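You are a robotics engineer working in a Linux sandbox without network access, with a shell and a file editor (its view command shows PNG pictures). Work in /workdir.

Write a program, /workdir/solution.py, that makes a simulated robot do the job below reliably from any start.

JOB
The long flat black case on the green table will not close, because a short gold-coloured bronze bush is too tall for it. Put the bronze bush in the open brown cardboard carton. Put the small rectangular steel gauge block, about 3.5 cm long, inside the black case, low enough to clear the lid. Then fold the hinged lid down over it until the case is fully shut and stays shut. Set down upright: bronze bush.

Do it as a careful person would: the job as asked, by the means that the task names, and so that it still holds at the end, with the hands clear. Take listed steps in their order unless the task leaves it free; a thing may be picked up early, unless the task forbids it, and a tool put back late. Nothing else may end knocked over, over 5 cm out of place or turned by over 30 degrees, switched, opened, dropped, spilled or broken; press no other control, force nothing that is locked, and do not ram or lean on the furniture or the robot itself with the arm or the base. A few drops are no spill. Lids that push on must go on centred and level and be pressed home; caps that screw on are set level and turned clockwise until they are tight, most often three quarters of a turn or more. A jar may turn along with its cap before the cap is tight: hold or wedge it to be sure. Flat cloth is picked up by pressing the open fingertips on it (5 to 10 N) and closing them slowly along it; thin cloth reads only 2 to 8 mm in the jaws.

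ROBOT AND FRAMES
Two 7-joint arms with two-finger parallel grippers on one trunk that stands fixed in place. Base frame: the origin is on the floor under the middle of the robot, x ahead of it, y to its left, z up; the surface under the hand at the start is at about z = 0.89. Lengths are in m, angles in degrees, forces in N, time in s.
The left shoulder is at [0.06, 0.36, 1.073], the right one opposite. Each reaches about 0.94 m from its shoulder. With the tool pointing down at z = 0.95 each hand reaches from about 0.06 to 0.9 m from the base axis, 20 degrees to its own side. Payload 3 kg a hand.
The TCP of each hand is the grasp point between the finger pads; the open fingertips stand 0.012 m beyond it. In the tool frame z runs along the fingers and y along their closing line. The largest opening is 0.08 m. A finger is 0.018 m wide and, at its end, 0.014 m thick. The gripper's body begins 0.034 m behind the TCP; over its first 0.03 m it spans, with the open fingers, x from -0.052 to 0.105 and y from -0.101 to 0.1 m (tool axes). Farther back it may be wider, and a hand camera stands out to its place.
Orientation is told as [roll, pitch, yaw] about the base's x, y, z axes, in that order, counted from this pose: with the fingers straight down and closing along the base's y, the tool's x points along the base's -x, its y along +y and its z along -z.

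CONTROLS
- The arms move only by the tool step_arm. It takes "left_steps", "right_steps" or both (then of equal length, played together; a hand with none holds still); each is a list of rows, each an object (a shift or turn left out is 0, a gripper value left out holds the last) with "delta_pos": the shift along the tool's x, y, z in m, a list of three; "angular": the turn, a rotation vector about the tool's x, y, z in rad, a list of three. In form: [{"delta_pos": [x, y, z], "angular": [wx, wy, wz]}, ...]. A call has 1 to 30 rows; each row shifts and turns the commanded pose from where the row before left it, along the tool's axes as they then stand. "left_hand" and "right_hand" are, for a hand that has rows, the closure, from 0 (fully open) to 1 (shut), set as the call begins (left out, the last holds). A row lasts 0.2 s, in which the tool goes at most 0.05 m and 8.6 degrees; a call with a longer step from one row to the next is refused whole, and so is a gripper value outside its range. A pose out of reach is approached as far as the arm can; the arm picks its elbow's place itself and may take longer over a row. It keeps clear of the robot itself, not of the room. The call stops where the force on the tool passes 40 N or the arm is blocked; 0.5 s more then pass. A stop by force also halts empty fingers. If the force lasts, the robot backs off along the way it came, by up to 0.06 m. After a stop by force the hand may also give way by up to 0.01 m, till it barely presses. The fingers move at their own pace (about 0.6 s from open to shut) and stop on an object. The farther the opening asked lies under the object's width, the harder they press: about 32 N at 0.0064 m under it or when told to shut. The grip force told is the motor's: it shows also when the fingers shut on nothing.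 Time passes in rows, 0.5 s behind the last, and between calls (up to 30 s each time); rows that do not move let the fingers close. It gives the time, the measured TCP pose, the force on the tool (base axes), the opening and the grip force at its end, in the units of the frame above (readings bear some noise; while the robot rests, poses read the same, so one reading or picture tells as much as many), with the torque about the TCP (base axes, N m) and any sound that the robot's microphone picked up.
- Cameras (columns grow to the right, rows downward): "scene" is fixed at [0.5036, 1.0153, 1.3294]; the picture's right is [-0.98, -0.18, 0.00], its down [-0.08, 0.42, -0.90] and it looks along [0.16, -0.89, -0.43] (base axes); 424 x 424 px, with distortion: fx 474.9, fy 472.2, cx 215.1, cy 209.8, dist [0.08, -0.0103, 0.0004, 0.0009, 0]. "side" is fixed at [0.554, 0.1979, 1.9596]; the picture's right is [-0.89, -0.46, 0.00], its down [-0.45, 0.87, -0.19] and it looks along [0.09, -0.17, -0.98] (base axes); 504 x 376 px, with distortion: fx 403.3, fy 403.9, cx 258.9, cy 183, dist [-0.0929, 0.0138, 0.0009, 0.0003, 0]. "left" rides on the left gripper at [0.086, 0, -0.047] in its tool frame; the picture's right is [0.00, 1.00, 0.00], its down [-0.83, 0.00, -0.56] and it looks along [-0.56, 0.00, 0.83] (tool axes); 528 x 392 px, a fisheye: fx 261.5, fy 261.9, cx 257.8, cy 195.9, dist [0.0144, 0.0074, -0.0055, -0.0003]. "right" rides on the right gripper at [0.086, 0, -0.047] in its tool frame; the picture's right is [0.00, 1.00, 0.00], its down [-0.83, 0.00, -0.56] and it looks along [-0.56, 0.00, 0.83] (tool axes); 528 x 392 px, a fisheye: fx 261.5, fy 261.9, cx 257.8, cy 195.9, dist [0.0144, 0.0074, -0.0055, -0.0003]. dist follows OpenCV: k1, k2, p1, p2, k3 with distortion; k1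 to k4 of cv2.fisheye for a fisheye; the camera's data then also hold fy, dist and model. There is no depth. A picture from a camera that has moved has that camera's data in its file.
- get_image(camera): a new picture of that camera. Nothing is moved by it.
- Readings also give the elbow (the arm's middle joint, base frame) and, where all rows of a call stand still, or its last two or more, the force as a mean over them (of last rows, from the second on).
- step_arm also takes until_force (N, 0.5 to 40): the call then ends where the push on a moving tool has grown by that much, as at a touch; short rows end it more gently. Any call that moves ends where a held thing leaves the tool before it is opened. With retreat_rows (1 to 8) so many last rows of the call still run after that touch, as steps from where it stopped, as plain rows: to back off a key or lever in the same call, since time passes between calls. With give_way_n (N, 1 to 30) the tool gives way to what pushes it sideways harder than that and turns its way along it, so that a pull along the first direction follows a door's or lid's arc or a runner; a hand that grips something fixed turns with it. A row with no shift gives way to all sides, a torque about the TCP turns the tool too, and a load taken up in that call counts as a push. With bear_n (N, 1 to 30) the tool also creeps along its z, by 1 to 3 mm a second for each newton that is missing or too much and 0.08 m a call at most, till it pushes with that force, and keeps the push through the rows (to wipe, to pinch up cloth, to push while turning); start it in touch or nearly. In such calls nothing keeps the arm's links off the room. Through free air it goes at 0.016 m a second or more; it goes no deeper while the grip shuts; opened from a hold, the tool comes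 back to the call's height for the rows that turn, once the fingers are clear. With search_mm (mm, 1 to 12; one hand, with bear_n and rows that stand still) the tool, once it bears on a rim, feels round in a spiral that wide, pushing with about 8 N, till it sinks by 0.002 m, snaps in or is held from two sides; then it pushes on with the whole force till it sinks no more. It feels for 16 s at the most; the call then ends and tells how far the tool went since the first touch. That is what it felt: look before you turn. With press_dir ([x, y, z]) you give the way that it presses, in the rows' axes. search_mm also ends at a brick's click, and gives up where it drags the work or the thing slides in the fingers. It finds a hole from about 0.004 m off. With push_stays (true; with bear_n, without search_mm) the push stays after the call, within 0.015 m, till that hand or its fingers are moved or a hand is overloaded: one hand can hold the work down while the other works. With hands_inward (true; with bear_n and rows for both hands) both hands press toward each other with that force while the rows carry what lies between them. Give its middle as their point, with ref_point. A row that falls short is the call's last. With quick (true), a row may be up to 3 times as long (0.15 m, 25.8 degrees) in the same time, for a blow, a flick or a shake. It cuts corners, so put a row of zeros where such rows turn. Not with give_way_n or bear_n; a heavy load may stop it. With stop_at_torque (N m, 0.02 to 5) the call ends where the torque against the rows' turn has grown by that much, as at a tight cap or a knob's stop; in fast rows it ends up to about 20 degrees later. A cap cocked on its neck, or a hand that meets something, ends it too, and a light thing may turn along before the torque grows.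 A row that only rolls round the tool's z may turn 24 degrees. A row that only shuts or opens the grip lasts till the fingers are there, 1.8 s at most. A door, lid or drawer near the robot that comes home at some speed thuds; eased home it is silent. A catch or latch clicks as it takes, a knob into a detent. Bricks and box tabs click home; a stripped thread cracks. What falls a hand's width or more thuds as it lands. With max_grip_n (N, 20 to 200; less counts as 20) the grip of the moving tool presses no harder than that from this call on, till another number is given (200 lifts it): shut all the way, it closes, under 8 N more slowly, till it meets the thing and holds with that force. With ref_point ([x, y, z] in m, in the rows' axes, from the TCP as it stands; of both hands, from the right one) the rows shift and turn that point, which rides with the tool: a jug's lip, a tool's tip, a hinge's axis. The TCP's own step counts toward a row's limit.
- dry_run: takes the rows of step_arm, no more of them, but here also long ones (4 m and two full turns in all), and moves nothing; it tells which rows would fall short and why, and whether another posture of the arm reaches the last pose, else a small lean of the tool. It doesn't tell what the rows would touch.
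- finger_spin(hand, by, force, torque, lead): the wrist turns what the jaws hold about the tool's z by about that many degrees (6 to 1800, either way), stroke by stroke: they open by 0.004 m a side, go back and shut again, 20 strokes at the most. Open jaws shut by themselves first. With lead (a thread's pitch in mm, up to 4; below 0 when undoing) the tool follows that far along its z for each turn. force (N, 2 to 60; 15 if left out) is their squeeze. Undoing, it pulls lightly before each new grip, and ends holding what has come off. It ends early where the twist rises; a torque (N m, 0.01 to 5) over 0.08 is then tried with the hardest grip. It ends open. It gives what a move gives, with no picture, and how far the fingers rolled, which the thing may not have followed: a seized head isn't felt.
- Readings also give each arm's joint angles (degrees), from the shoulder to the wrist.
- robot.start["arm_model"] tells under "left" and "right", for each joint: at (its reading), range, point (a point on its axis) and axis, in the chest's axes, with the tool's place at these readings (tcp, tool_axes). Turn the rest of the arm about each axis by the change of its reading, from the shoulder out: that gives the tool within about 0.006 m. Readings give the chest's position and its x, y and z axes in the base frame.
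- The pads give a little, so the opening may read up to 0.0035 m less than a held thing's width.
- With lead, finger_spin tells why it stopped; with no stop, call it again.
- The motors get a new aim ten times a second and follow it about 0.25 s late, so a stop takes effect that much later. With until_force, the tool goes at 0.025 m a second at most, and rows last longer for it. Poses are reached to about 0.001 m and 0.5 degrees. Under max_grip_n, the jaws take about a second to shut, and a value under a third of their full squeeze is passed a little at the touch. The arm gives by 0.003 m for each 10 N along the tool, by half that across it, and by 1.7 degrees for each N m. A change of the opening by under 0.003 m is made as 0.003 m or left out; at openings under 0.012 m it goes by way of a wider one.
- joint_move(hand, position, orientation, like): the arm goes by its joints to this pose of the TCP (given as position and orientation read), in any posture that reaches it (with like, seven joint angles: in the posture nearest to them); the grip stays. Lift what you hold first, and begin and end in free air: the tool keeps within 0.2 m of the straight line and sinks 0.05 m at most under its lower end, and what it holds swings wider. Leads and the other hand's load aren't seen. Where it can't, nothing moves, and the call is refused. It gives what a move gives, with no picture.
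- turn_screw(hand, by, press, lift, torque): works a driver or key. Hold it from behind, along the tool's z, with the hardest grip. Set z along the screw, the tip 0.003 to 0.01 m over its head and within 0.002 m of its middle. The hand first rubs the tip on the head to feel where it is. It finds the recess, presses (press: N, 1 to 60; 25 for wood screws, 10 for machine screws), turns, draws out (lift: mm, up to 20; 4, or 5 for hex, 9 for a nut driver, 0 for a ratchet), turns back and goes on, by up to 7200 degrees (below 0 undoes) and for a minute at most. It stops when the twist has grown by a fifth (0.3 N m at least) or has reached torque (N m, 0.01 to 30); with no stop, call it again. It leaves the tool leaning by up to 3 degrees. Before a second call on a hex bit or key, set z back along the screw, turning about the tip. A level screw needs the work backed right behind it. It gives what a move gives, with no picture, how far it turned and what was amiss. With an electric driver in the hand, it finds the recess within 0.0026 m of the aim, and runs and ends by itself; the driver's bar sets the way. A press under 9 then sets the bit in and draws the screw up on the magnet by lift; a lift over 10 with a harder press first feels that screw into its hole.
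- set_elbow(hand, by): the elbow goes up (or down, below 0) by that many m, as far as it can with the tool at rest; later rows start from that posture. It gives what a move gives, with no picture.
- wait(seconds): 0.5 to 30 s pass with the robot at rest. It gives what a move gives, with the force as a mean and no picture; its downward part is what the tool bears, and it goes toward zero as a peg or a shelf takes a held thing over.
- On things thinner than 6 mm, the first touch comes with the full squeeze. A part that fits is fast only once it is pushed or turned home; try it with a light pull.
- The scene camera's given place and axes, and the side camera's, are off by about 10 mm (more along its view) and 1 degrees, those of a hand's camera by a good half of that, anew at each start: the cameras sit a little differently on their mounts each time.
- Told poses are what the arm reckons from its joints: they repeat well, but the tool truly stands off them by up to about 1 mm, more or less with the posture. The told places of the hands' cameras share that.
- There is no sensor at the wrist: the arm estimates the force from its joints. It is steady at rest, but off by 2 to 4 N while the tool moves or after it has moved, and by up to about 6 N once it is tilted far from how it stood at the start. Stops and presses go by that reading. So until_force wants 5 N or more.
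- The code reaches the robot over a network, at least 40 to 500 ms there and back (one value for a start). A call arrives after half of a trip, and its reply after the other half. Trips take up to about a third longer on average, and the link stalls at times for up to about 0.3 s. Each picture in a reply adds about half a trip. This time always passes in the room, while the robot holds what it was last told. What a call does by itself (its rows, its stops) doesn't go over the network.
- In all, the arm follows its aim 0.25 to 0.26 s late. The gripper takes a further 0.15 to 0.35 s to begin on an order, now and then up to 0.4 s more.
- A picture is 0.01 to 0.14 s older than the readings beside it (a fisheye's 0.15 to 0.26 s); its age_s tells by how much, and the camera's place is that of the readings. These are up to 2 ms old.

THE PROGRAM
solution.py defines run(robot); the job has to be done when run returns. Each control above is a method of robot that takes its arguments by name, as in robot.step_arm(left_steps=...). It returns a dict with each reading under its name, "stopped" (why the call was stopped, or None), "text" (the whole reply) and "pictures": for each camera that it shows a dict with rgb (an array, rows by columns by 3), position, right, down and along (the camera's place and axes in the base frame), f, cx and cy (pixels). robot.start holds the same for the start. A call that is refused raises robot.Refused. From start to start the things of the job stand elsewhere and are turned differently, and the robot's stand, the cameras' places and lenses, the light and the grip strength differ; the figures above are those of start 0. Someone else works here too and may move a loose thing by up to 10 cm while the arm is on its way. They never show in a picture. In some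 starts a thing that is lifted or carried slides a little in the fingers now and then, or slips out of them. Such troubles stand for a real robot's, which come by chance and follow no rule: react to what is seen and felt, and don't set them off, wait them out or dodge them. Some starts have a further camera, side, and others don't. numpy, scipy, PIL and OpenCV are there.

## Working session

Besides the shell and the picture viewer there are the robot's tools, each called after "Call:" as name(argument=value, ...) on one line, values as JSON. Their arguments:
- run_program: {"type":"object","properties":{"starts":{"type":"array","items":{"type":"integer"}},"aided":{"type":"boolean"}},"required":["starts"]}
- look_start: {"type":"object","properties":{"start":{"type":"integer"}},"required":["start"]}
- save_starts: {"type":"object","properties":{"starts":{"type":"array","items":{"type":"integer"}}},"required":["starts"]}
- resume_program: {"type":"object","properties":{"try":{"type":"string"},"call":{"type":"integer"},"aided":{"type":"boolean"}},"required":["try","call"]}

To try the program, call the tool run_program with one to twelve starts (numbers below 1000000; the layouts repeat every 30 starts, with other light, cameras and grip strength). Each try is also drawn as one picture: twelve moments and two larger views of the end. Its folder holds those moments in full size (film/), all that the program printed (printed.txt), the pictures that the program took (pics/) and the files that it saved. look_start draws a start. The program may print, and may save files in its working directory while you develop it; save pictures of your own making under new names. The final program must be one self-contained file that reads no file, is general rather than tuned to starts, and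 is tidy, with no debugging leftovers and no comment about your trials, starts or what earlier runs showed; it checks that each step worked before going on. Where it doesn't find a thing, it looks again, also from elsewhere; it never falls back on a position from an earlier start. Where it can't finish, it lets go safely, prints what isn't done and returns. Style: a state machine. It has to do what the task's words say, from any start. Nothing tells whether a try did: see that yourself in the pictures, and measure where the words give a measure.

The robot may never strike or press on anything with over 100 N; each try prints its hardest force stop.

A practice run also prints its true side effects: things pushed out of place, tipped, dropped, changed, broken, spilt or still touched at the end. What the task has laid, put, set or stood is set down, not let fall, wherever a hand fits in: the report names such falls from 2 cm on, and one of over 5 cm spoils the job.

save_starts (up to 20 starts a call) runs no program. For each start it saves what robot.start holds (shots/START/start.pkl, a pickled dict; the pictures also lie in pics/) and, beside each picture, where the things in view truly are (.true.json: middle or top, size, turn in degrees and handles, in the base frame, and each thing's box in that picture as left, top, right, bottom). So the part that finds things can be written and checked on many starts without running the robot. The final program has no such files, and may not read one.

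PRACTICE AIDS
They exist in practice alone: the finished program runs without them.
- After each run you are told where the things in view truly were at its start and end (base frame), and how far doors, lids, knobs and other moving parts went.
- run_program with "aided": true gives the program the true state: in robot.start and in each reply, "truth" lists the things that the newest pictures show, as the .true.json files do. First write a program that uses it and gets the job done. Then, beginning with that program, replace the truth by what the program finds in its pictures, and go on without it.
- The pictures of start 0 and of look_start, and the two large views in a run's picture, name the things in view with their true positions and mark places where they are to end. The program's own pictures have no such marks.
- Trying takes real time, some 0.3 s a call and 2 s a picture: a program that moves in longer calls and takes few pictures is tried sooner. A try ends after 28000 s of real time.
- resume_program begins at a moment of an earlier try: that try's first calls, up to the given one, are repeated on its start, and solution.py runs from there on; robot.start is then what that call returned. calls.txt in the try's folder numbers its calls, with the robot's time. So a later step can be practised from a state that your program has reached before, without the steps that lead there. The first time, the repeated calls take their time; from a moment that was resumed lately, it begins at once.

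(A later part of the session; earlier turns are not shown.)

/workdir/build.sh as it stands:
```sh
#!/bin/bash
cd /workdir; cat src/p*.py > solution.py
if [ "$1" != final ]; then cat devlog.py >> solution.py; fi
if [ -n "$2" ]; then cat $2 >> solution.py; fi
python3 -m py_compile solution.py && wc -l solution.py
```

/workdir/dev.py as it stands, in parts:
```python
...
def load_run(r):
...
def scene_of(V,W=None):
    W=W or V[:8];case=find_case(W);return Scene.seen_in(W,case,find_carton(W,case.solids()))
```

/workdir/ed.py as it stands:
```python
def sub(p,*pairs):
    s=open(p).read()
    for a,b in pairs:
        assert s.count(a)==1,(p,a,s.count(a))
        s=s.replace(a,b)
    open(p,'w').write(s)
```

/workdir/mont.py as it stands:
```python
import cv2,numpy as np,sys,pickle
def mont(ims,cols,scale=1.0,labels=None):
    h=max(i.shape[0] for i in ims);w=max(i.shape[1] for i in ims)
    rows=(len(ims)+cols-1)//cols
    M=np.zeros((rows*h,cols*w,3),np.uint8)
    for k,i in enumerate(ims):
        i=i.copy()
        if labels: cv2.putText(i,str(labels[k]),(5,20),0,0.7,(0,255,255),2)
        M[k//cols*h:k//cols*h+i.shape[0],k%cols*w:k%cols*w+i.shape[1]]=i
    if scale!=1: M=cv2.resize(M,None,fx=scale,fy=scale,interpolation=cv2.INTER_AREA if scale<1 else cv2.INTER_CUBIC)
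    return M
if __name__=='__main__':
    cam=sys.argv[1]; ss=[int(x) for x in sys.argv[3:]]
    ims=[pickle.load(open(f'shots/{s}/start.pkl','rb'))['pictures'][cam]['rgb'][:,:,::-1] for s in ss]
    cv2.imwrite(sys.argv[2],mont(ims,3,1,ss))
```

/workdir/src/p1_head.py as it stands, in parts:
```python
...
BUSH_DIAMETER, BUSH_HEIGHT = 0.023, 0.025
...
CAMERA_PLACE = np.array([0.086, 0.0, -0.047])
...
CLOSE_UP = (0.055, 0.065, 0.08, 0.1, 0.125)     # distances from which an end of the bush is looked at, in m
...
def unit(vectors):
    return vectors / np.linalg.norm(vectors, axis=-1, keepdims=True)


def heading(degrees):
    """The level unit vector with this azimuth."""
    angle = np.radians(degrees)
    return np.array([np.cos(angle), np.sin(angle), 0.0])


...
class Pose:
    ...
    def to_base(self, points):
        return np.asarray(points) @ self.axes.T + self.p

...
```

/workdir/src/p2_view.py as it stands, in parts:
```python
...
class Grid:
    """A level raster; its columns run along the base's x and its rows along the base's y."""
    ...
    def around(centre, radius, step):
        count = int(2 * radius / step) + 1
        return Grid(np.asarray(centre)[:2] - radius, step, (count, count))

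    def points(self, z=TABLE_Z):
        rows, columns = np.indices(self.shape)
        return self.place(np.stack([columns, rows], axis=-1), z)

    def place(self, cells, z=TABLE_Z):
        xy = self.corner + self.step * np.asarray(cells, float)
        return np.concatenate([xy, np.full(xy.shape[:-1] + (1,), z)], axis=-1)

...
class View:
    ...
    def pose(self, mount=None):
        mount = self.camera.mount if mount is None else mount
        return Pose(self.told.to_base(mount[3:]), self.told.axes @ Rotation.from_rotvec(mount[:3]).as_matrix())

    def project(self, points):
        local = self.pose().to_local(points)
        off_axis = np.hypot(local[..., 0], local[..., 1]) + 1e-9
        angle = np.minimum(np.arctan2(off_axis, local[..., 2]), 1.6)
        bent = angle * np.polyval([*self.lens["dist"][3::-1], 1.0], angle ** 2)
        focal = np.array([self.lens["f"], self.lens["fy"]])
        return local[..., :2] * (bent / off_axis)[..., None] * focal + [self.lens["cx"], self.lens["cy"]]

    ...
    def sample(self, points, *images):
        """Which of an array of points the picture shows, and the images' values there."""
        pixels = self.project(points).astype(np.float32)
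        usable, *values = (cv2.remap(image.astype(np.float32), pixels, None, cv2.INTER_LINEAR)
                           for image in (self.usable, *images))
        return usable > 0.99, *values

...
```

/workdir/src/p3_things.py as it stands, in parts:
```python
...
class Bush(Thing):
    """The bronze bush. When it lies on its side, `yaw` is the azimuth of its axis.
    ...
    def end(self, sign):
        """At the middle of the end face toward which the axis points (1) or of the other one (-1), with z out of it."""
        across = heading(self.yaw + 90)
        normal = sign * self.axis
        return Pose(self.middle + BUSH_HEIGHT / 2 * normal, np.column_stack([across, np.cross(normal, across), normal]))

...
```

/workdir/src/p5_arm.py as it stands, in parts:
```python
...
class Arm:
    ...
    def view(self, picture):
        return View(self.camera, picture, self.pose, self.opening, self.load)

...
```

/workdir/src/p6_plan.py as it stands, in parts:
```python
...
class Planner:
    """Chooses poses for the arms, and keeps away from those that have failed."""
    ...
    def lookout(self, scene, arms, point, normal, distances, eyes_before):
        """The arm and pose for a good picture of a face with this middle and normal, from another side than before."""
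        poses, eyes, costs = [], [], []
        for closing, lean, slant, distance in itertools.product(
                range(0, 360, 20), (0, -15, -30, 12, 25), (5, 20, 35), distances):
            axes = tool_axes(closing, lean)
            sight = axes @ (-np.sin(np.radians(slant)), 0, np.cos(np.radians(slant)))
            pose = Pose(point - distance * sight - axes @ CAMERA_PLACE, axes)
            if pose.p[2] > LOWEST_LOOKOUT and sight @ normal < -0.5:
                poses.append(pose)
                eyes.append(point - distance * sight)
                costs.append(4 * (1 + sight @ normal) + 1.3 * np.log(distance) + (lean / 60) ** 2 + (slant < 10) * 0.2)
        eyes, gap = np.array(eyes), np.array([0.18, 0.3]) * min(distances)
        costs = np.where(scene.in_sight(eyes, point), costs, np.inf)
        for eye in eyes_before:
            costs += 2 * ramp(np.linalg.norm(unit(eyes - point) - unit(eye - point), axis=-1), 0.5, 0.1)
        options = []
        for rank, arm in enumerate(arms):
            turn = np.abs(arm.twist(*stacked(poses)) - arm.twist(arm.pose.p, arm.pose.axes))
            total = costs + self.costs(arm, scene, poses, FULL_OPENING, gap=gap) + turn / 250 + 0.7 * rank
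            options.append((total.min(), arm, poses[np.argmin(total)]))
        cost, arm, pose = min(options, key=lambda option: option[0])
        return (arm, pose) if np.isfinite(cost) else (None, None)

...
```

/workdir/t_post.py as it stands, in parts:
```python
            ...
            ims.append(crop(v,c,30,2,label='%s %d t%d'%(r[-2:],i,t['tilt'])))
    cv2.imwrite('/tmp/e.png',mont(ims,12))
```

```bash
cd /workdir && python3 - <<'E'
from ed import sub
sub('src/p6_plan.py',('''np.array([0.18, 0.3]) * min(distances)''','''(0.03, 0.05) if min(distances) > 0.1 else (0.013, 0.025)'''))
E
./build.sh dev exp3.py; cat t_plan.py | head -40; cat > t_look.py <<'E'
from dev import *
V,D=load_run('009_start70');S=scene_of(V)
class Fake: start=D['start']
arms=[Arm(Fake,s) for s in ('left','right')];P=Planner(arms)
for b in (Bush(0.659,-0.065,0,0.894),Bush(0.614,-0.081,97,0.894,False),Bush(0.662,-0.072,36,0.894,False),Bush(0.62,0.1,10,0.89,False),Bush(S.carton.x,S.carton.y,10,0.893),Bush(S.carton.x,S.carton.y,10,0.893,False)):
    print(b)
    for sign in ((1,) if b.standing else (1,-1)):
        e=b.end(sign);eyes=[]
        for k in range(3):
            t=time.time();a,p=P.lookout(S,arms,e.p,e.axes[:,2],CLOSE_UP,eyes)
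            if a is None: print('  none');break
            eye=p.to_base(CAMERA_PLACE);eyes.append(eye)
            print('  ',sign,a.side,'d %.3f off %.0f lean %.0f z %.3f'%(np.linalg.norm(eye-e.p),np.degrees(np.arccos(unit(eye-e.p)@e.axes[:,2])),np.degrees(np.arcsin(-p.axes[2,0])),p.p[2]),'%.1fs'%(time.time()-t))
E
python3 t_look.py
```

```text
1756 solution.py
from dev import *
class Fake:
    Refused=ValueError
    def __init__(s,st): s.start=st
def describe(g): return 'lean %.0f->%.0f closing %.0f z %.3f open %.3f cost %.2f'%(np.degrees(np.arcsin(-g.pose.axes[2,0])),g.lean,azimuth(g.pose.axes[:,1]),g.pose.p[2],g.opening,g.cost)
if __name__=='__main__':
  for f in (sys.argv[1:] or sorted(glob.glob('data/s*.pkl'))):
    V,cams,T=load_cal(f);W=V[:8];J=Job(Fake(pickle.load(open(f,'rb'))[1]))
    case=find_case(W);J.scene=Scene.seen_in(W,case,find_carton(W,case.solids()));J.use=lambda a:setattr(J,'arm',a)
    print(f)
    for J.step in (0,1):
        J.part=J.scene.search(J.kind,W)[0][0];J.part=replace(J.part,top=1) if J.step==0 else J.part;t=time.time();st=J.plan()
        if st is State.END: continue
        S=J.scene.with_lid(J.lid_goal);c,a,g=J.planner.transfer(S,J.part,J.spots(S,J.direct),J.direct)
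        pl=J.planner.placings(S,a,g,J.spots(S,J.direct))[0]
        print('  ',st.name,'direct',J.direct,'lid %.0f'%J.lid_goal,a.side,describe(g),'total %.2f'%c,'%.1fs'%(time.time()-t),'skew %.0f'%(g.held.yaw-J.part.yaw))
        for P,l in ((g.pose,None),(pl[1],g.corners)):
            p,A=stacked([P]);print('        ',P.p.round(3),'closing %.0f'%azimuth(P.axes[:,1]),'gap %.3f reach %.3f twist %.0f'%(a.clearance(S,p,A,g.opening,l)[0],a.spare_reach(p,A)[0],a.twist(p,A)[0]))
    a,path=J.planner.lid_stroke(J.scene,12);print('   lid',a.side,path[1].p.round(3),azimuth(path[1].axes[:,1]))
Bush(x=0.659, y=-0.065, yaw=0, floor=0.894, standing=True, top=0)
   1 left d 0.055 off 17 lean 12 z 0.944 0.1s
   1 left d 0.100 off 10 lean -15 z 0.950 0.1s
   1 left d 0.125 off 32 lean 12 z 0.997 0.1s
Bush(x=0.614, y=-0.081, yaw=97, floor=0.894, standing=False, top=0)
   1 left d 0.100 off 31 lean 25 z 0.949 0.0s
   1 left d 0.125 off 43 lean 25 z 0.962 0.0s
   1 left d 0.125 off 58 lean 12 z 0.983 0.0s
  none
Bush(x=0.662, y=-0.072, yaw=36, floor=0.894, standing=False, top=0)
   1 left d 0.125 off 44 lean 25 z 0.962 0.0s
   1 left d 0.125 off 33 lean 25 z 0.962 0.0s
   1 left d 0.100 off 59 lean 25 z 0.949 0.0s
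   -1 left d 0.125 off 58 lean 12 z 0.983 0.0s
   -1 left d 0.125 off 58 lean 12 z 0.983 0.0s
   -1 left d 0.125 off 58 lean 12 z 0.983 0.0s
Bush(x=0.62, y=0.1, yaw=10, floor=0.89, standing=False, top=0)
   1 left d 0.100 off 30 lean 25 z 0.945 0.0s
   1 left d 0.065 off 57 lean 25 z 0.941 0.0s
   1 left d 0.065 off 48 lean 25 z 0.941 0.0s
   -1 left d 0.100 off 30 lean 25 z 0.945 0.0s
   -1 left d 0.065 off 57 lean 25 z 0.941 0.0s
   -1 left d 0.065 off 57 lean 25 z 0.941 0.0s
Bush(x=np.float64(0.6365), y=np.float64(0.4), yaw=10, floor=0.893, standing=True, top=0)
   1 left d 0.100 off 5 lean 0 z 0.971 0.1s
   1 left d 0.100 off 32 lean 12 z 0.975 0.1s
   1 left d 0.080 off 32 lean 12 z 0.958 0.1s
Bush(x=np.float64(0.6365), y=np.float64(0.4), yaw=10, floor=0.893, standing=False, top=0)
   1 left d 0.125 off 43 lean 12 z 0.962 0.0s
   1 left d 0.080 off 57 lean 25 z 0.955 0.0s
   1 left d 0.100 off 58 lean 12 z 0.961 0.0s
   -1 left d 0.125 off 43 lean 12 z 0.962 0.0s
   -1 left d 0.080 off 57 lean 25 z 0.955 0.0s
   -1 left d 0.125 off 56 lean 12 z 0.962 0.0s
```

Call:
run_program(starts=[94,96,98,104,109,112,116,118], aided=true)

```text
start 94: the program ran to its end; ended at 157 s after 53 calls; force stops 0; side effects: bronze bush tipped; picture: runs/010_start94/film.png
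truly, at the start (base frame, m): bronze bush middle [0.709, -0.065, 0.906], turned 90.0 degrees; parts carton top [0.635, 0.324, 0.893], turned -81.0 degrees; gauge block middle [0.912, 0.213, 0.897], turned -157.0 degrees; gauge case top [0.709, -0.065, 0.894], turned 93.0 degrees; gauge case lid middle [0.714, -0.134, 0.955], turned to 105.0 degrees (shut 0.0, open 105.0); red clipboard clip middle [0.623, -0.182, 0.901], turned to -0.0 degrees (shut 0.0, open 28.0); red clipboard middle [0.609, -0.312, 0.896], turned 84.0 degrees; job list sheet middle [0.609, -0.325, 0.893], its own corners [[0.491, -0.449, 0.893], [0.7, -0.47, 0.893], [0.727, -0.201, 0.893], [0.518, -0.181, 0.893]], 100% lying open; open parts carton middle [0.635, 0.324, 0.92], turned -81.0 degrees; marker pen middle [0.614, 0.422, 0.902], turned -58.0 degrees; black gauge case middle [0.709, -0.065, 0.899], turned 93.0 degrees
truly, at the end (base frame, m): bronze bush middle [0.613, 0.301, 0.905], turned -89.0 degrees; parts carton top [0.635, 0.324, 0.893], turned -81.0 degrees; gauge block middle [0.912, 0.213, 0.897], turned -157.0 degrees; gauge case top [0.709, -0.065, 0.894], turned 93.0 degrees; gauge case lid middle [0.714, -0.134, 0.955], turned to 105.0 degrees (shut 0.0, open 105.0); marker pen middle [0.614, 0.422, 0.902], turned -58.0 degrees
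truly, parts that move: gauge case lid turns from 0 (shut) to 105 (open) degrees: 105 at the start, 105 to 105 on the way, 105 at the end; red clipboard clip turns from 0 (shut) to 28 (open) degrees: -0 at the start, -0 to -0 on the way, -0 at the end
No hand can take the bronze bush.
Not done: the bronze bush is not standing in the carton; the gauge block is not in the case; the case is not shut.
t 157.2 pictures 21 surveys 1

start 96: the program ran to its end; ended at 139 s after 46 calls; force stops 0; side effects: bronze bush tipped; picture: runs/010_start96/film.png
truly, at the start (base frame, m): bronze bush middle [0.659, -0.015, 0.906], turned 90.0 degrees; parts carton top [0.551, 0.272, 0.893], turned 85.0 degrees; gauge block middle [0.859, 0.21, 0.897], turned -91.0 degrees; gauge case top [0.659, -0.015, 0.894], turned 93.0 degrees; gauge case lid middle [0.664, -0.084, 0.955], turned to 105.0 degrees (shut 0.0, open 105.0); red clipboard clip middle [0.573, -0.132, 0.901], turned to -0.0 degrees (shut 0.0, open 28.0); open parts carton middle [0.551, 0.272, 0.92], turned 85.0 degrees; red clipboard middle [0.559, -0.263, 0.896], turned 84.0 degrees; job list sheet middle [0.559, -0.275, 0.893], its own corners [[0.441, -0.4, 0.893], [0.65, -0.42, 0.893], [0.677, -0.151, 0.893], [0.468, -0.131, 0.893]], 100% lying open; marker pen middle [0.548, 0.172, 0.902], turned 108.0 degrees; black gauge case middle [0.659, -0.015, 0.899], turned 93.0 degrees; packing list sheet middle [0.86, -0.292, 0.89], its own corners [[0.943, -0.135, 0.89], [0.73, -0.173, 0.891], [0.778, -0.448, 0.89], [0.991, -0.41, 0.89]], 100% lying open; stores slip middle [0.859, -0.048, 0.89], its own corners [[0.912, -0.096, 0.89], [0.896, 0.013, 0.89], [0.807, 0.0, 0.89], [0.823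, -0.109, 0.89]], 100% lying open
truly, at the end (base frame, m): bronze bush middle [0.736, -0.01, 0.906], turned 163.0 degrees; parts carton top [0.551, 0.272, 0.893], turned 85.0 degrees; gauge block middle [0.859, 0.21, 0.897], turned -91.0 degrees; gauge case top [0.659, -0.015, 0.894], turned 93.0 degrees; gauge case lid middle [0.664, -0.084, 0.955], turned to 105.0 degrees (shut 0.0, open 105.0)
truly, parts that move: gauge case lid turns from 0 (shut) to 105 (open) degrees: 105 at the start, 105 to 105 on the way, 105 at the end; red clipboard clip turns from 0 (shut) to 28 (open) degrees: -0 at the start, -0 to -0 on the way, -0 at the end
No hand can take the bronze bush.
Not done: the bronze bush is not standing in the carton; the gauge block is not in the case; the case is not shut.
t 138.4 pictures 19 surveys 1

start 98: the program ran to its end; ended at 352 s after 128 calls; force stops 0; side effects: bronze bush tipped; picture: runs/010_start98/film.png
truly, at the start (base frame, m): bronze bush middle [0.709, -0.015, 0.906], turned 90.0 degrees; parts carton top [0.771, 0.482, 0.893], turned -88.0 degrees; gauge block middle [0.885, 0.271, 0.897], turned 65.0 degrees; gauge case top [0.709, -0.015, 0.894], turned 93.0 degrees; gauge case lid middle [0.714, -0.084, 0.955], turned to 105.0 degrees (shut 0.0, open 105.0); red clipboard clip middle [0.623, -0.132, 0.901], turned to -0.0 degrees (shut 0.0, open 28.0); red clipboard middle [0.609, -0.262, 0.896], turned 84.0 degrees; job list sheet middle [0.609, -0.275, 0.893], its own corners [[0.491, -0.399, 0.893], [0.7, -0.42, 0.893], [0.727, -0.151, 0.893], [0.518, -0.131, 0.893]], 100% lying open; black gauge case middle [0.709, -0.015, 0.899], turned 93.0 degrees
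truly, at the end (base frame, m): bronze bush middle [0.716, 0.179, 0.902], turned -70.0 degrees; parts carton top [0.771, 0.482, 0.893], turned -88.0 degrees; gauge block middle [0.885, 0.271, 0.897], turned 65.0 degrees; gauge case top [0.709, -0.015, 0.894], turned 93.0 degrees; gauge case lid middle [0.714, -0.084, 0.955], turned to 105.0 degrees (shut 0.0, open 105.0)
truly, parts that move: gauge case lid turns from 0 (shut) to 105 (open) degrees: 105 at the start, 105 to 105 on the way, 105 at the end; red clipboard clip turns from 0 (shut) to 28 (open) degrees: -0 at the start, -0 to -0 on the way, -0 at the end
grasp: the part has slipped out of the fingers
carry: the hand was stopped on its way
recover: the part has slipped out of the fingers
No hand can take the bronze bush.
Not done: the bronze bush is not standing in the carton; the gauge block is not in the case; the case is not shut.
t 351.7 pictures 42 surveys 1

start 104: the program ran to its end; ended at 252 s after 94 calls; force stops 0; side effects: bronze bush tipped; picture: runs/010_start104/film.png
truly, at the start (base frame, m): bronze bush middle [0.659, -0.065, 0.906], turned 90.0 degrees; parts carton top [0.565, 0.281, 0.893], turned -74.0 degrees; gauge block middle [0.714, 0.044, 0.897], turned -129.0 degrees; gauge case top [0.659, -0.065, 0.894], turned 93.0 degrees; gauge case lid middle [0.664, -0.134, 0.955], turned to 105.0 degrees (shut 0.0, open 105.0); red clipboard clip middle [0.573, -0.182, 0.901], turned to -0.0 degrees (shut 0.0, open 28.0); red clipboard middle [0.559, -0.312, 0.896], turned 84.0 degrees; job list sheet middle [0.559, -0.325, 0.893], its own corners [[0.441, -0.449, 0.893], [0.65, -0.47, 0.893], [0.677, -0.201, 0.893], [0.468, -0.181, 0.893]],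 100% lying open; open parts carton middle [0.565, 0.281, 0.92], turned -74.0 degrees; black gauge case middle [0.659, -0.065, 0.899], turned 93.0 degrees; marker pen middle [0.533, 0.376, 0.902], turned -51.0 degrees
truly, at the end (base frame, m): bronze bush middle [0.654, -0.051, 0.906], turned -17.0 degrees; parts carton top [0.565, 0.281, 0.893], turned -74.0 degrees; gauge block middle [0.714, 0.044, 0.897], turned -129.0 degrees; gauge case top [0.659, -0.065, 0.894], turned 93.0 degrees; gauge case lid middle [0.664, -0.134, 0.955], turned to 105.0 degrees (shut 0.0, open 105.0); marker pen middle [0.533, 0.376, 0.902], turned -51.0 degrees; job list sheet middle [0.559, -0.325, 0.893], its own corners [[0.441, -0.449, 0.893], [0.65, -0.47, 0.893], [0.677, -0.201, 0.893], [0.468, -0.181, 0.893]], 100% lying open; red clipboard middle [0.559, -0.312, 0.896], turned 84.0 degrees
truly, parts that move: gauge case lid turns from 0 (shut) to 105 (open) degrees: 105 at the start, 105 to 105 on the way, 105 at the end; red clipboard clip turns from 0 (shut) to 28 (open) degrees: -0 at the start, -0 to -0 on the way, -0 at the end
No hand can take the bronze bush.
Not done: the bronze bush is not standing in the carton; the gauge block is not in the case; the case is not shut.
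t 251.7 pictures 34 surveys 1

start 109: the program ran to its end; ended at 271 s after 101 calls; force stops 0; side effects: bronze bush tipped; picture: runs/010_start109/film.png
truly, at the start (base frame, m): bronze bush middle [0.659, -0.015, 0.906], turned 90.0 degrees; parts carton top [0.6, 0.298, 0.893], turned 77.0 degrees; gauge block middle [0.807, 0.216, 0.897], turned -4.0 degrees; gauge case top [0.659, -0.015, 0.894], turned 93.0 degrees; gauge case lid middle [0.664, -0.084, 0.955], turned to 105.0 degrees (shut 0.0, open 105.0); open parts carton middle [0.6, 0.298, 0.92], turned 77.0 degrees; marker pen middle [0.583, 0.2, 0.902], turned 100.0 degrees; red clipboard clip middle [0.573, -0.132, 0.901], turned to -0.0 degrees (shut 0.0, open 28.0); red clipboard middle [0.559, -0.262, 0.896], turned 84.0 degrees; job list sheet middle [0.559, -0.275, 0.893], its own corners [[0.441, -0.399, 0.893], [0.65, -0.42, 0.893], [0.677, -0.151, 0.893], [0.468, -0.131, 0.893]], 100% lying open; black gauge case middle [0.659, -0.015, 0.899], turned 93.0 degrees; stores slip middle [0.859, -0.048, 0.89], its own corners [[0.912, -0.096, 0.89], [0.896, 0.013, 0.89], [0.807, 0.001, 0.89], [0.823, -0.108, 0.89]], 100% lying open; packing list sheet middle [0.861, -0.291, 0.89], its own corners [[0.943, -0.135, 0.89], [0.73, -0.173, 0.891], [0.778, -0.447, 0.89], [0.991, -0.41, 0.89]], 100% lying open
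truly, at the end (base frame, m): bronze bush middle [0.651, 0.002, 0.906], turned 172.0 degrees; parts carton top [0.6, 0.298, 0.893], turned 77.0 degrees; gauge block middle [0.807, 0.216, 0.897], turned -4.0 degrees; gauge case top [0.659, -0.015, 0.894], turned 93.0 degrees; gauge case lid middle [0.664, -0.084, 0.955], turned to 105.0 degrees (shut 0.0, open 105.0)
truly, parts that move: gauge case lid turns from 0 (shut) to 105 (open) degrees: 105 at the start, 105 to 105 on the way, 105 at the end; red clipboard clip turns from 0 (shut) to 28 (open) degrees: -0 at the start, -0 to -0 on the way, -0 at the end
No hand can take the bronze bush.
Not done: the bronze bush is not standing in the carton; the gauge block is not in the case; the case is not shut.
t 270.5 pictures 36 surveys 1

start 112: the program ran to its end; ended at 158 s after 54 calls; force stops 0; side effects: bronze bush tipped; picture: runs/010_start112/film.png
truly, at the start (base frame, m): bronze bush middle [0.659, -0.115, 0.906], turned 90.0 degrees; parts carton top [0.763, 0.36, 0.893], turned 85.0 degrees; gauge block middle [0.71, -0.018, 0.897], turned 80.0 degrees; gauge case top [0.659, -0.115, 0.894], turned 93.0 degrees; gauge case lid middle [0.664, -0.184, 0.955], turned to 105.0 degrees (shut 0.0, open 105.0); red clipboard clip middle [0.573, -0.232, 0.901], turned to -0.0 degrees (shut 0.0, open 28.0); red clipboard middle [0.559, -0.363, 0.896], turned 84.0 degrees; job list sheet middle [0.559, -0.375, 0.893], its own corners [[0.441, -0.5, 0.893], [0.65, -0.52, 0.893], [0.677, -0.251, 0.893], [0.468, -0.231, 0.893]], 100% lying open; marker pen middle [0.759, 0.26, 0.902], turned 108.0 degrees; black gauge case middle [0.659, -0.115, 0.899], turned 93.0 degrees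; open parts carton middle [0.763, 0.36, 0.92], turned 85.0 degrees
truly, at the end (base frame, m): bronze bush middle [0.658, -0.114, 0.906], turned -179.0 degrees; parts carton top [0.763, 0.36, 0.893], turned 85.0 degrees; gauge block middle [0.71, -0.018, 0.897], turned 80.0 degrees; gauge case top [0.659, -0.115, 0.894], turned 93.0 degrees; gauge case lid middle [0.664, -0.184, 0.955], turned to 105.0 degrees (shut 0.0, open 105.0); job list sheet middle [0.559, -0.375, 0.893], its own corners [[0.441, -0.5, 0.893], [0.65, -0.52, 0.893], [0.677, -0.251, 0.893], [0.468, -0.231, 0.893]], 100% lying open; red clipboard middle [0.559, -0.363, 0.896], turned 84.0 degrees
truly, parts that move: gauge case lid turns from 0 (shut) to 105 (open) degrees: 105 at the start, 105 to 105 on the way, 105 at the end; red clipboard clip turns from 0 (shut) to 28 (open) degrees: -0 at the start, -0 to -0 on the way, -0 at the end
No hand can take the bronze bush.
Not done: the bronze bush is not standing in the carton; the gauge block is not in the case; the case is not shut.
t 157.8 pictures 19 surveys 1

start 116: the program ran to its end; ended at 168 s after 55 calls; force stops 0; side effects: bronze bush tipped; picture: runs/010_start116/film.png
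truly, at the start (base frame, m): bronze bush middle [0.659, -0.115, 0.906], turned 90.0 degrees; parts carton top [0.68, 0.405, 0.893], turned 122.0 degrees; gauge block middle [0.869, 0.185, 0.897], turned 107.0 degrees; gauge case top [0.659, -0.115, 0.894], turned 93.0 degrees; gauge case lid middle [0.664, -0.184, 0.955], turned to 105.0 degrees (shut 0.0, open 105.0); red clipboard clip middle [0.573, -0.232, 0.901], turned to -0.0 degrees (shut 0.0, open 28.0); red clipboard middle [0.559, -0.362, 0.896], turned 84.0 degrees; job list sheet middle [0.559, -0.375, 0.893], its own corners [[0.441, -0.499, 0.893], [0.65, -0.52, 0.893], [0.677, -0.251, 0.893], [0.468, -0.231, 0.893]], 100% lying open; black gauge case middle [0.659, -0.115, 0.899], turned 93.0 degrees; marker pen middle [0.737, 0.323, 0.902], turned 145.0 degrees; open parts carton middle [0.68, 0.405, 0.92], turned 122.0 degrees; stores slip middle [0.859, -0.148, 0.89], its own corners [[0.912, -0.196, 0.89], [0.896, -0.087, 0.89], [0.807, -0.099, 0.89], [0.823, -0.208, 0.89]], 100% lying open; packing list sheet middle [0.861, -0.391, 0.89], its own corners [[0.943, -0.235, 0.89], [0.73, -0.273, 0.891], [0.778, -0.547, 0.89], [0.991, -0.51, 0.89]], 100% lying open
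truly, at the end (base frame, m): bronze bush middle [0.643, -0.114, 0.906], turned -177.0 degrees; parts carton top [0.68, 0.405, 0.893], turned 122.0 degrees; gauge block middle [0.869, 0.185, 0.897], turned 107.0 degrees; gauge case top [0.659, -0.115, 0.894], turned 93.0 degrees; gauge case lid middle [0.664, -0.184, 0.955], turned to 105.0 degrees (shut 0.0, open 105.0); job list sheet middle [0.559, -0.375, 0.893], its own corners [[0.441, -0.499, 0.893], [0.65, -0.52, 0.893], [0.677, -0.251, 0.893], [0.468, -0.231, 0.893]], 100% lying open; red clipboard middle [0.559, -0.362, 0.896], turned 84.0 degrees
truly, parts that move: gauge case lid turns from 0 (shut) to 105 (open) degrees: 105 at the start, 105 to 105 on the way, 105 at the end; red clipboard clip turns from 0 (shut) to 28 (open) degrees: -0 at the start, -0 to -0 on the way, -0 at the end
No hand can take the bronze bush.
Not done: the bronze bush is not standing in the carton; the gauge block is not in the case; the case is not shut.
t 167.7 pictures 19 surveys 1

start 118: the program ran to its end; ended at 172 s after 57 calls; force stops 0; side effects: bronze bush tipped; picture: runs/010_start118/film.png
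truly, at the start (base frame, m): bronze bush middle [0.709, -0.065, 0.906], turned 90.0 degrees; parts carton top [0.694, 0.466, 0.893], turned -99.0 degrees; gauge block middle [0.852, 0.159, 0.897], turned 109.0 degrees; gauge case top [0.709, -0.065, 0.894], turned 93.0 degrees; gauge case lid middle [0.714, -0.134, 0.955], turned to 105.0 degrees (shut 0.0, open 105.0); red clipboard clip middle [0.623, -0.182, 0.901], turned to -0.0 degrees (shut 0.0, open 28.0); red clipboard middle [0.609, -0.312, 0.896], turned 84.0 degrees; job list sheet middle [0.609, -0.325, 0.893], its own corners [[0.491, -0.449, 0.893], [0.7, -0.47, 0.893], [0.727, -0.201, 0.893], [0.518, -0.181, 0.893]], 100% lying open; black gauge case middle [0.709, -0.065, 0.899], turned 93.0 degrees; open parts carton middle [0.694, 0.466, 0.92], turned -99.0 degrees
truly, at the end (base frame, m): bronze bush middle [0.673, 0.1, 0.902], turned -114.0 degrees; parts carton top [0.694, 0.466, 0.893], turned -99.0 degrees; gauge block middle [0.852, 0.159, 0.897], turned 109.0 degrees; gauge case top [0.709, -0.065, 0.894], turned 93.0 degrees; gauge case lid middle [0.714, -0.134, 0.955], turned to 105.0 degrees (shut 0.0, open 105.0)
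truly, parts that move: gauge case lid turns from 0 (shut) to 105 (open) degrees: 105 at the start, 105 to 105 on the way, 105 at the end; red clipboard clip turns from 0 (shut) to 28 (open) degrees: -0 at the start, -0 to -0 on the way, -0 at the end
No hand can take the bronze bush.
Not done: the bronze bush is not standing in the carton; the gauge block is not in the case; the case is not shut.
t 172.0 pictures 21 surveys 1
```

```bash
cd /workdir && cat > t_e.py <<'E'
from dev import *
def ends(runs,standing):
    for r in runs:
        V,D=load_run(r)
        for i,d in enumerate(D['views']):
            if 'bush' in d and d['bush']['standing']==standing:
                b=Bush(**d['bush']);t=d['truth']['bronze bush'];c=np.array(t.get('now',t['centre']))
                if np.linalg.norm(c-b.middle)<0.004: yield r,i,V[i],b,d['sign'],d['is_top']
def face(v,e,n=160,half=0.016):
    a=np.linspace(-half,half,n);P=e.to_base(np.stack([*np.meshgrid(a,-a),np.zeros((n,n))],-1))
    im=cv2.remap(v.lens['rgb'],v.project(P).astype(np.float32),None,cv2.INTER_CUBIC)[:,:,::-1]
    return (255*(im/255)**.7).astype(np.uint8)
if __name__=='__main__':
    runs=[r[5:] for p in sys.argv[2:] for r in sorted(glob.glob('runs/'+p+'*'))];ims=[]
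    for r,i,v,b,s,top in sorted(ends(runs,sys.argv[1]=='s'),key=lambda x:-x[5]):
        e=b.end(s);im=face(v,e).copy();cv2.putText(im,'%s %d %s %.0f'%(r[9:],i,'?TB'[top],1e3*np.linalg.norm(v.pose().p-e.p)),(2,12),0,.45,(255,255,255));ims.append(im)
    cv2.imwrite('/tmp/e.png',mont(ims,9))
E
python3 t_e.py s 010; cp /tmp/e.png /tmp/e1.png; python3 t_e.py l 010; grep -v "picture\|cpu\|search\|truth" runs/010_start98/log.txt | grep -B12 -A8 "stopped on its way" | cut -c1-220
```

```text
ENDS Bush[0.7292, 0.2051, 92.1392, 0.89, 0.0, 0.0] -1 2
PLAN step 0
GRASP step 0
    grip left [0.7293 0.203  0.9078] closing 2 lean -45->25 open 0.047 skew 0 cost 0.42 direct True
      t197.8 l 30 [0.7313, 0.1641, 0.9603] [-0.2, 45.2, -87.7] F [-1.6, 2.6, 5.4] w 0.0466 j7 -62.9 el1.21  
      t199.0 l 3 [0.7314, 0.1638, 0.9469] [-0.2, 45.2, -87.6] F [-1.9, 0.9, 4.5] w 0.0466 j7 -62.2 el1.20  
    confirm Bush[0.7307, 0.2058, 90.8892, 0.89, 0.0, 0.0] 0.84
      t202.4 l 6 [0.7298, 0.2028, 0.9077] [-0.2, 45.1, -88.1] F [-1.7, 2.5, 4.8] w 0.0466 j7 -61.8 el1.21  
      t204.3 l 2 [0.7295, 0.203, 0.9073] [0.1, 44.9, -87.9] F [-1.5, 2.7, 4.0] w 0.023 j7 -61.6 el1.21  
      t206.5 l 8 [0.7302, 0.1648, 0.9467] [0.1, 44.9, -87.9] F [-1.9, 2.3, 1.7] w 0.023 j7 -62.5 el1.21  
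CARRY step 0
      t209.0 l 19 [0.721, 0.0927, 0.9691] [-0.5, 13.2, -90.8] F [-1.5, 0.7, 2.3] w 0.013 j7 -68.4 el1.26 stopped in row 10 (left hand): the held thing left the tool; the comma 
    !! Setback('the hand was stopped on its way')
RECOVER step 0
      t210.0 l 2 [0.721, 0.0908, 0.9796] [-0.5, 13.3, -90.7] F [-1.1, 0.6, 2.5] w 0.0 j7 -68.3 el1.26  
    !! Setback('the part has slipped out of the fingers')
RECOVER step 0
      t211.0 l 2 [0.721, 0.0908, 0.9796] [-0.5, 13.3, -90.7] F [-1.1, 0.6, 2.5] w 0.0 j7 -68.3 el1.26  
INSPECT step 0
      t214.7 l 11 [0.7207, 0.0346, 1.0041] [0.0, 14.6, -90.1] F [-0.2, 1.6, 1.4] w 0.08 j7 -63.9 el1.23  
      t217.8 l 11 [0.7211, 0.1025, 0.9947] [0.2, 0.3, -89.9] F [1.8, 0.2, 2.1] w 0.08 j7 -73.9 el1.29  
```

View /tmp/e1.png

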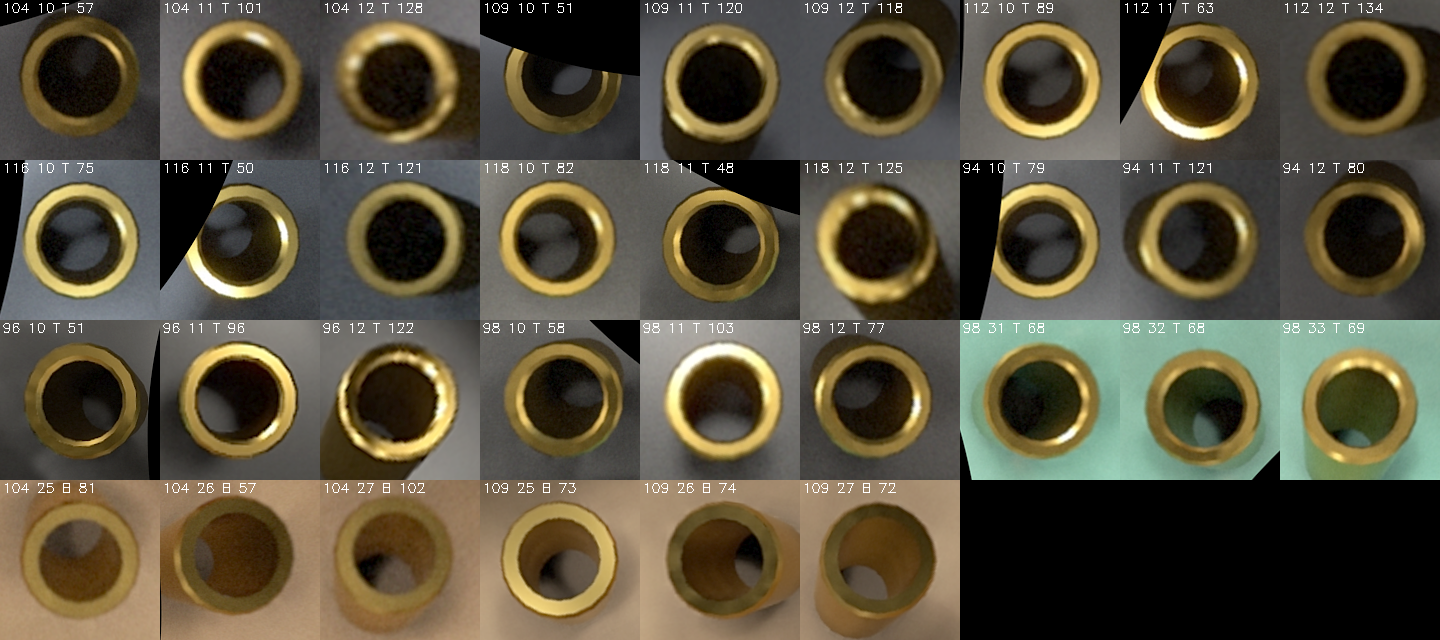

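View /tmp/e.png

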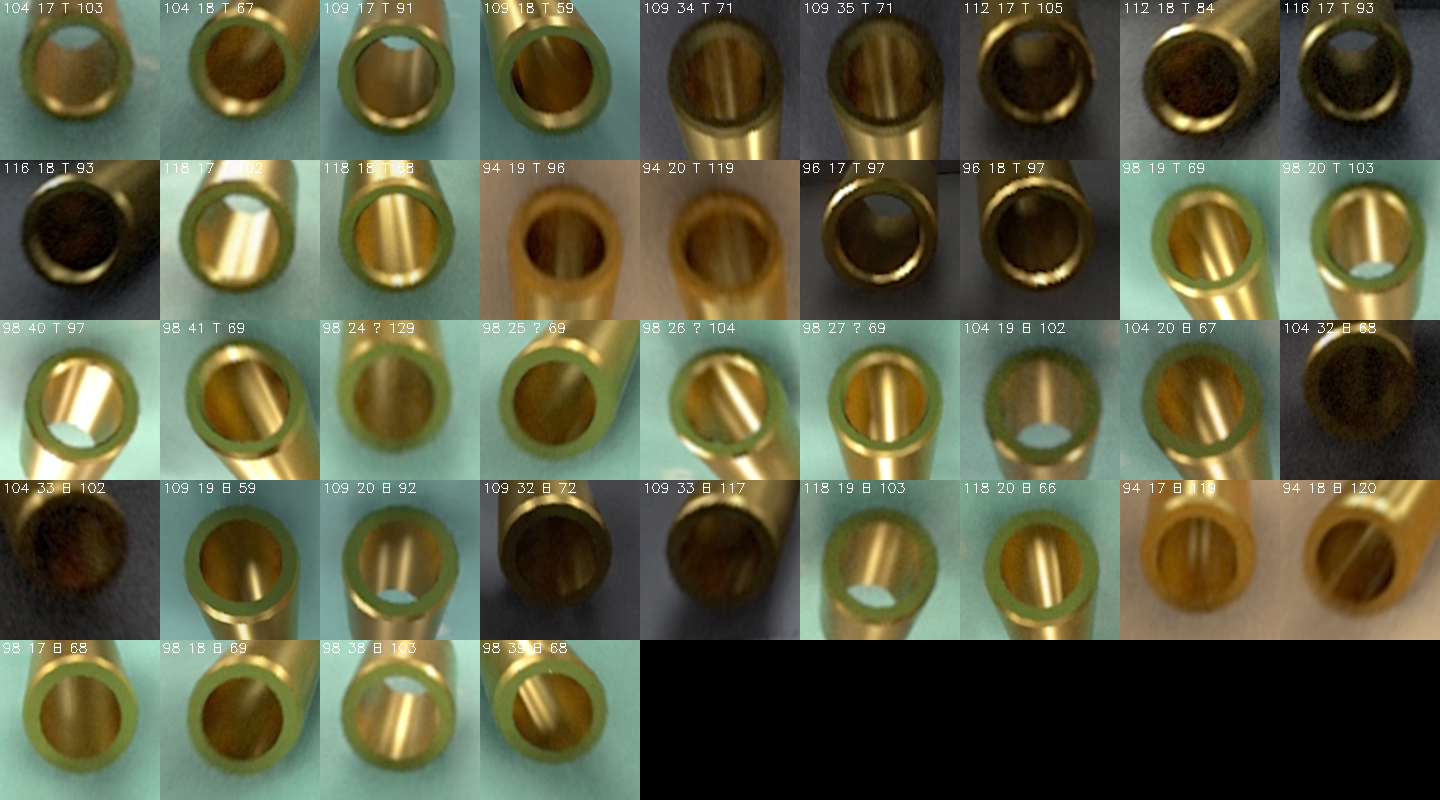

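```bash
cd /workdir && cat > t_glint.py <<'E'
from t_e import *
BORE=0.0165
def glint(view,end,dbg=None):
    grid=Grid.around((0,0),0.018,0.0002)
    plane=grid.points(0)
    seen,light,green=view.sample(end.to_base(plane),view.light,view.greenness)
    edges=0
    for image in (light,0.5*green):
        dy,dx=np.gradient(cv2.GaussianBlur(image,(0,0),1.5));s=dx+1j*dy
        edges=edges+seen*s**2/(np.abs(s)**2+0.03**2)**0.75
    z=plane[...,0]+1j*plane[...,1];r=np.abs(z);out=(z/(r+1e-9))**2
    best=(-1e9,)
    for scale in (0.94,0.97,1,1.03,1.06):
        k=out*sum(np.exp(-((r-scale*d/2)/0.0003)**2) for d in (BORE,BUSH_DIAMETER))/scale
        m=sum(cv2.filter2D(f(edges).astype(np.float32),-1,f(k).astype(np.float32)) for f in (np.real,np.imag))
        _,h,_,cell=cv2.minMaxLoc(m,(r<0.0035).astype(np.uint8))
        best=max(best,(h,scale,cell))
    h,scale,cell=best;c=grid.place(cell,0)
    ring=np.array([heading(a) for a in range(0,360,5)])
    radii=np.array([0.0072,0.0085,0.0088,0.0091,0.0102])
    seen,L=view.sample(end.to_base(c+scale*radii[:,None,None]*ring),view.light)
    L=(L+np.roll(L,1,1)+np.roll(L,-1,1))/3
    ridge=np.sort(L[1:4].max(0)-np.maximum(L[0],L[4]))
    if dbg is not None: dbg.update(c=c,scale=scale,h=h)
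    return seen.all(),ridge[-10:].mean(),ridge[-10:].mean()-max(np.median(ridge),0)
if __name__=='__main__':
    runs=[r[5:] for p in sys.argv[2:] for r in sorted(glob.glob('runs/'+p+'*'))];ims=[]
    for r,i,v,b,s,top in sorted(ends(runs,sys.argv[1]=='s'),key=lambda x:-x[5]):
        e=b.end(s);d={};ok,g,g2=glint(v,e,d);im=face(v,e).copy()
        for rr in (BORE/2,BUSH_DIAMETER/2):
            for a in range(0,360,15):
                q=d['c']+d['scale']*rr*heading(a);cv2.circle(im,(int(80+q[0]*5000),int(80-q[1]*5000)),1,(255,0,255),-1)
        cv2.putText(im,'%s %d %s %.0f'%(r[9:],i,'?TB'[top],1e3*np.linalg.norm(v.pose().p-e.p)),(2,12),0,.45,(255,255,255))
        cv2.putText(im,'%s %.2f %.2f s%.2f'%('' if ok else 'X',g,g2,d['scale']),(2,155),0,.45,(255,255,255));ims.append(im)
    cv2.imwrite('/tmp/e.png',mont(ims,9))
E
python3 t_glint.py s 010; cp /tmp/e.png /tmp/e1.png; python3 t_glint.py l 010
```

```text
(no output)
```

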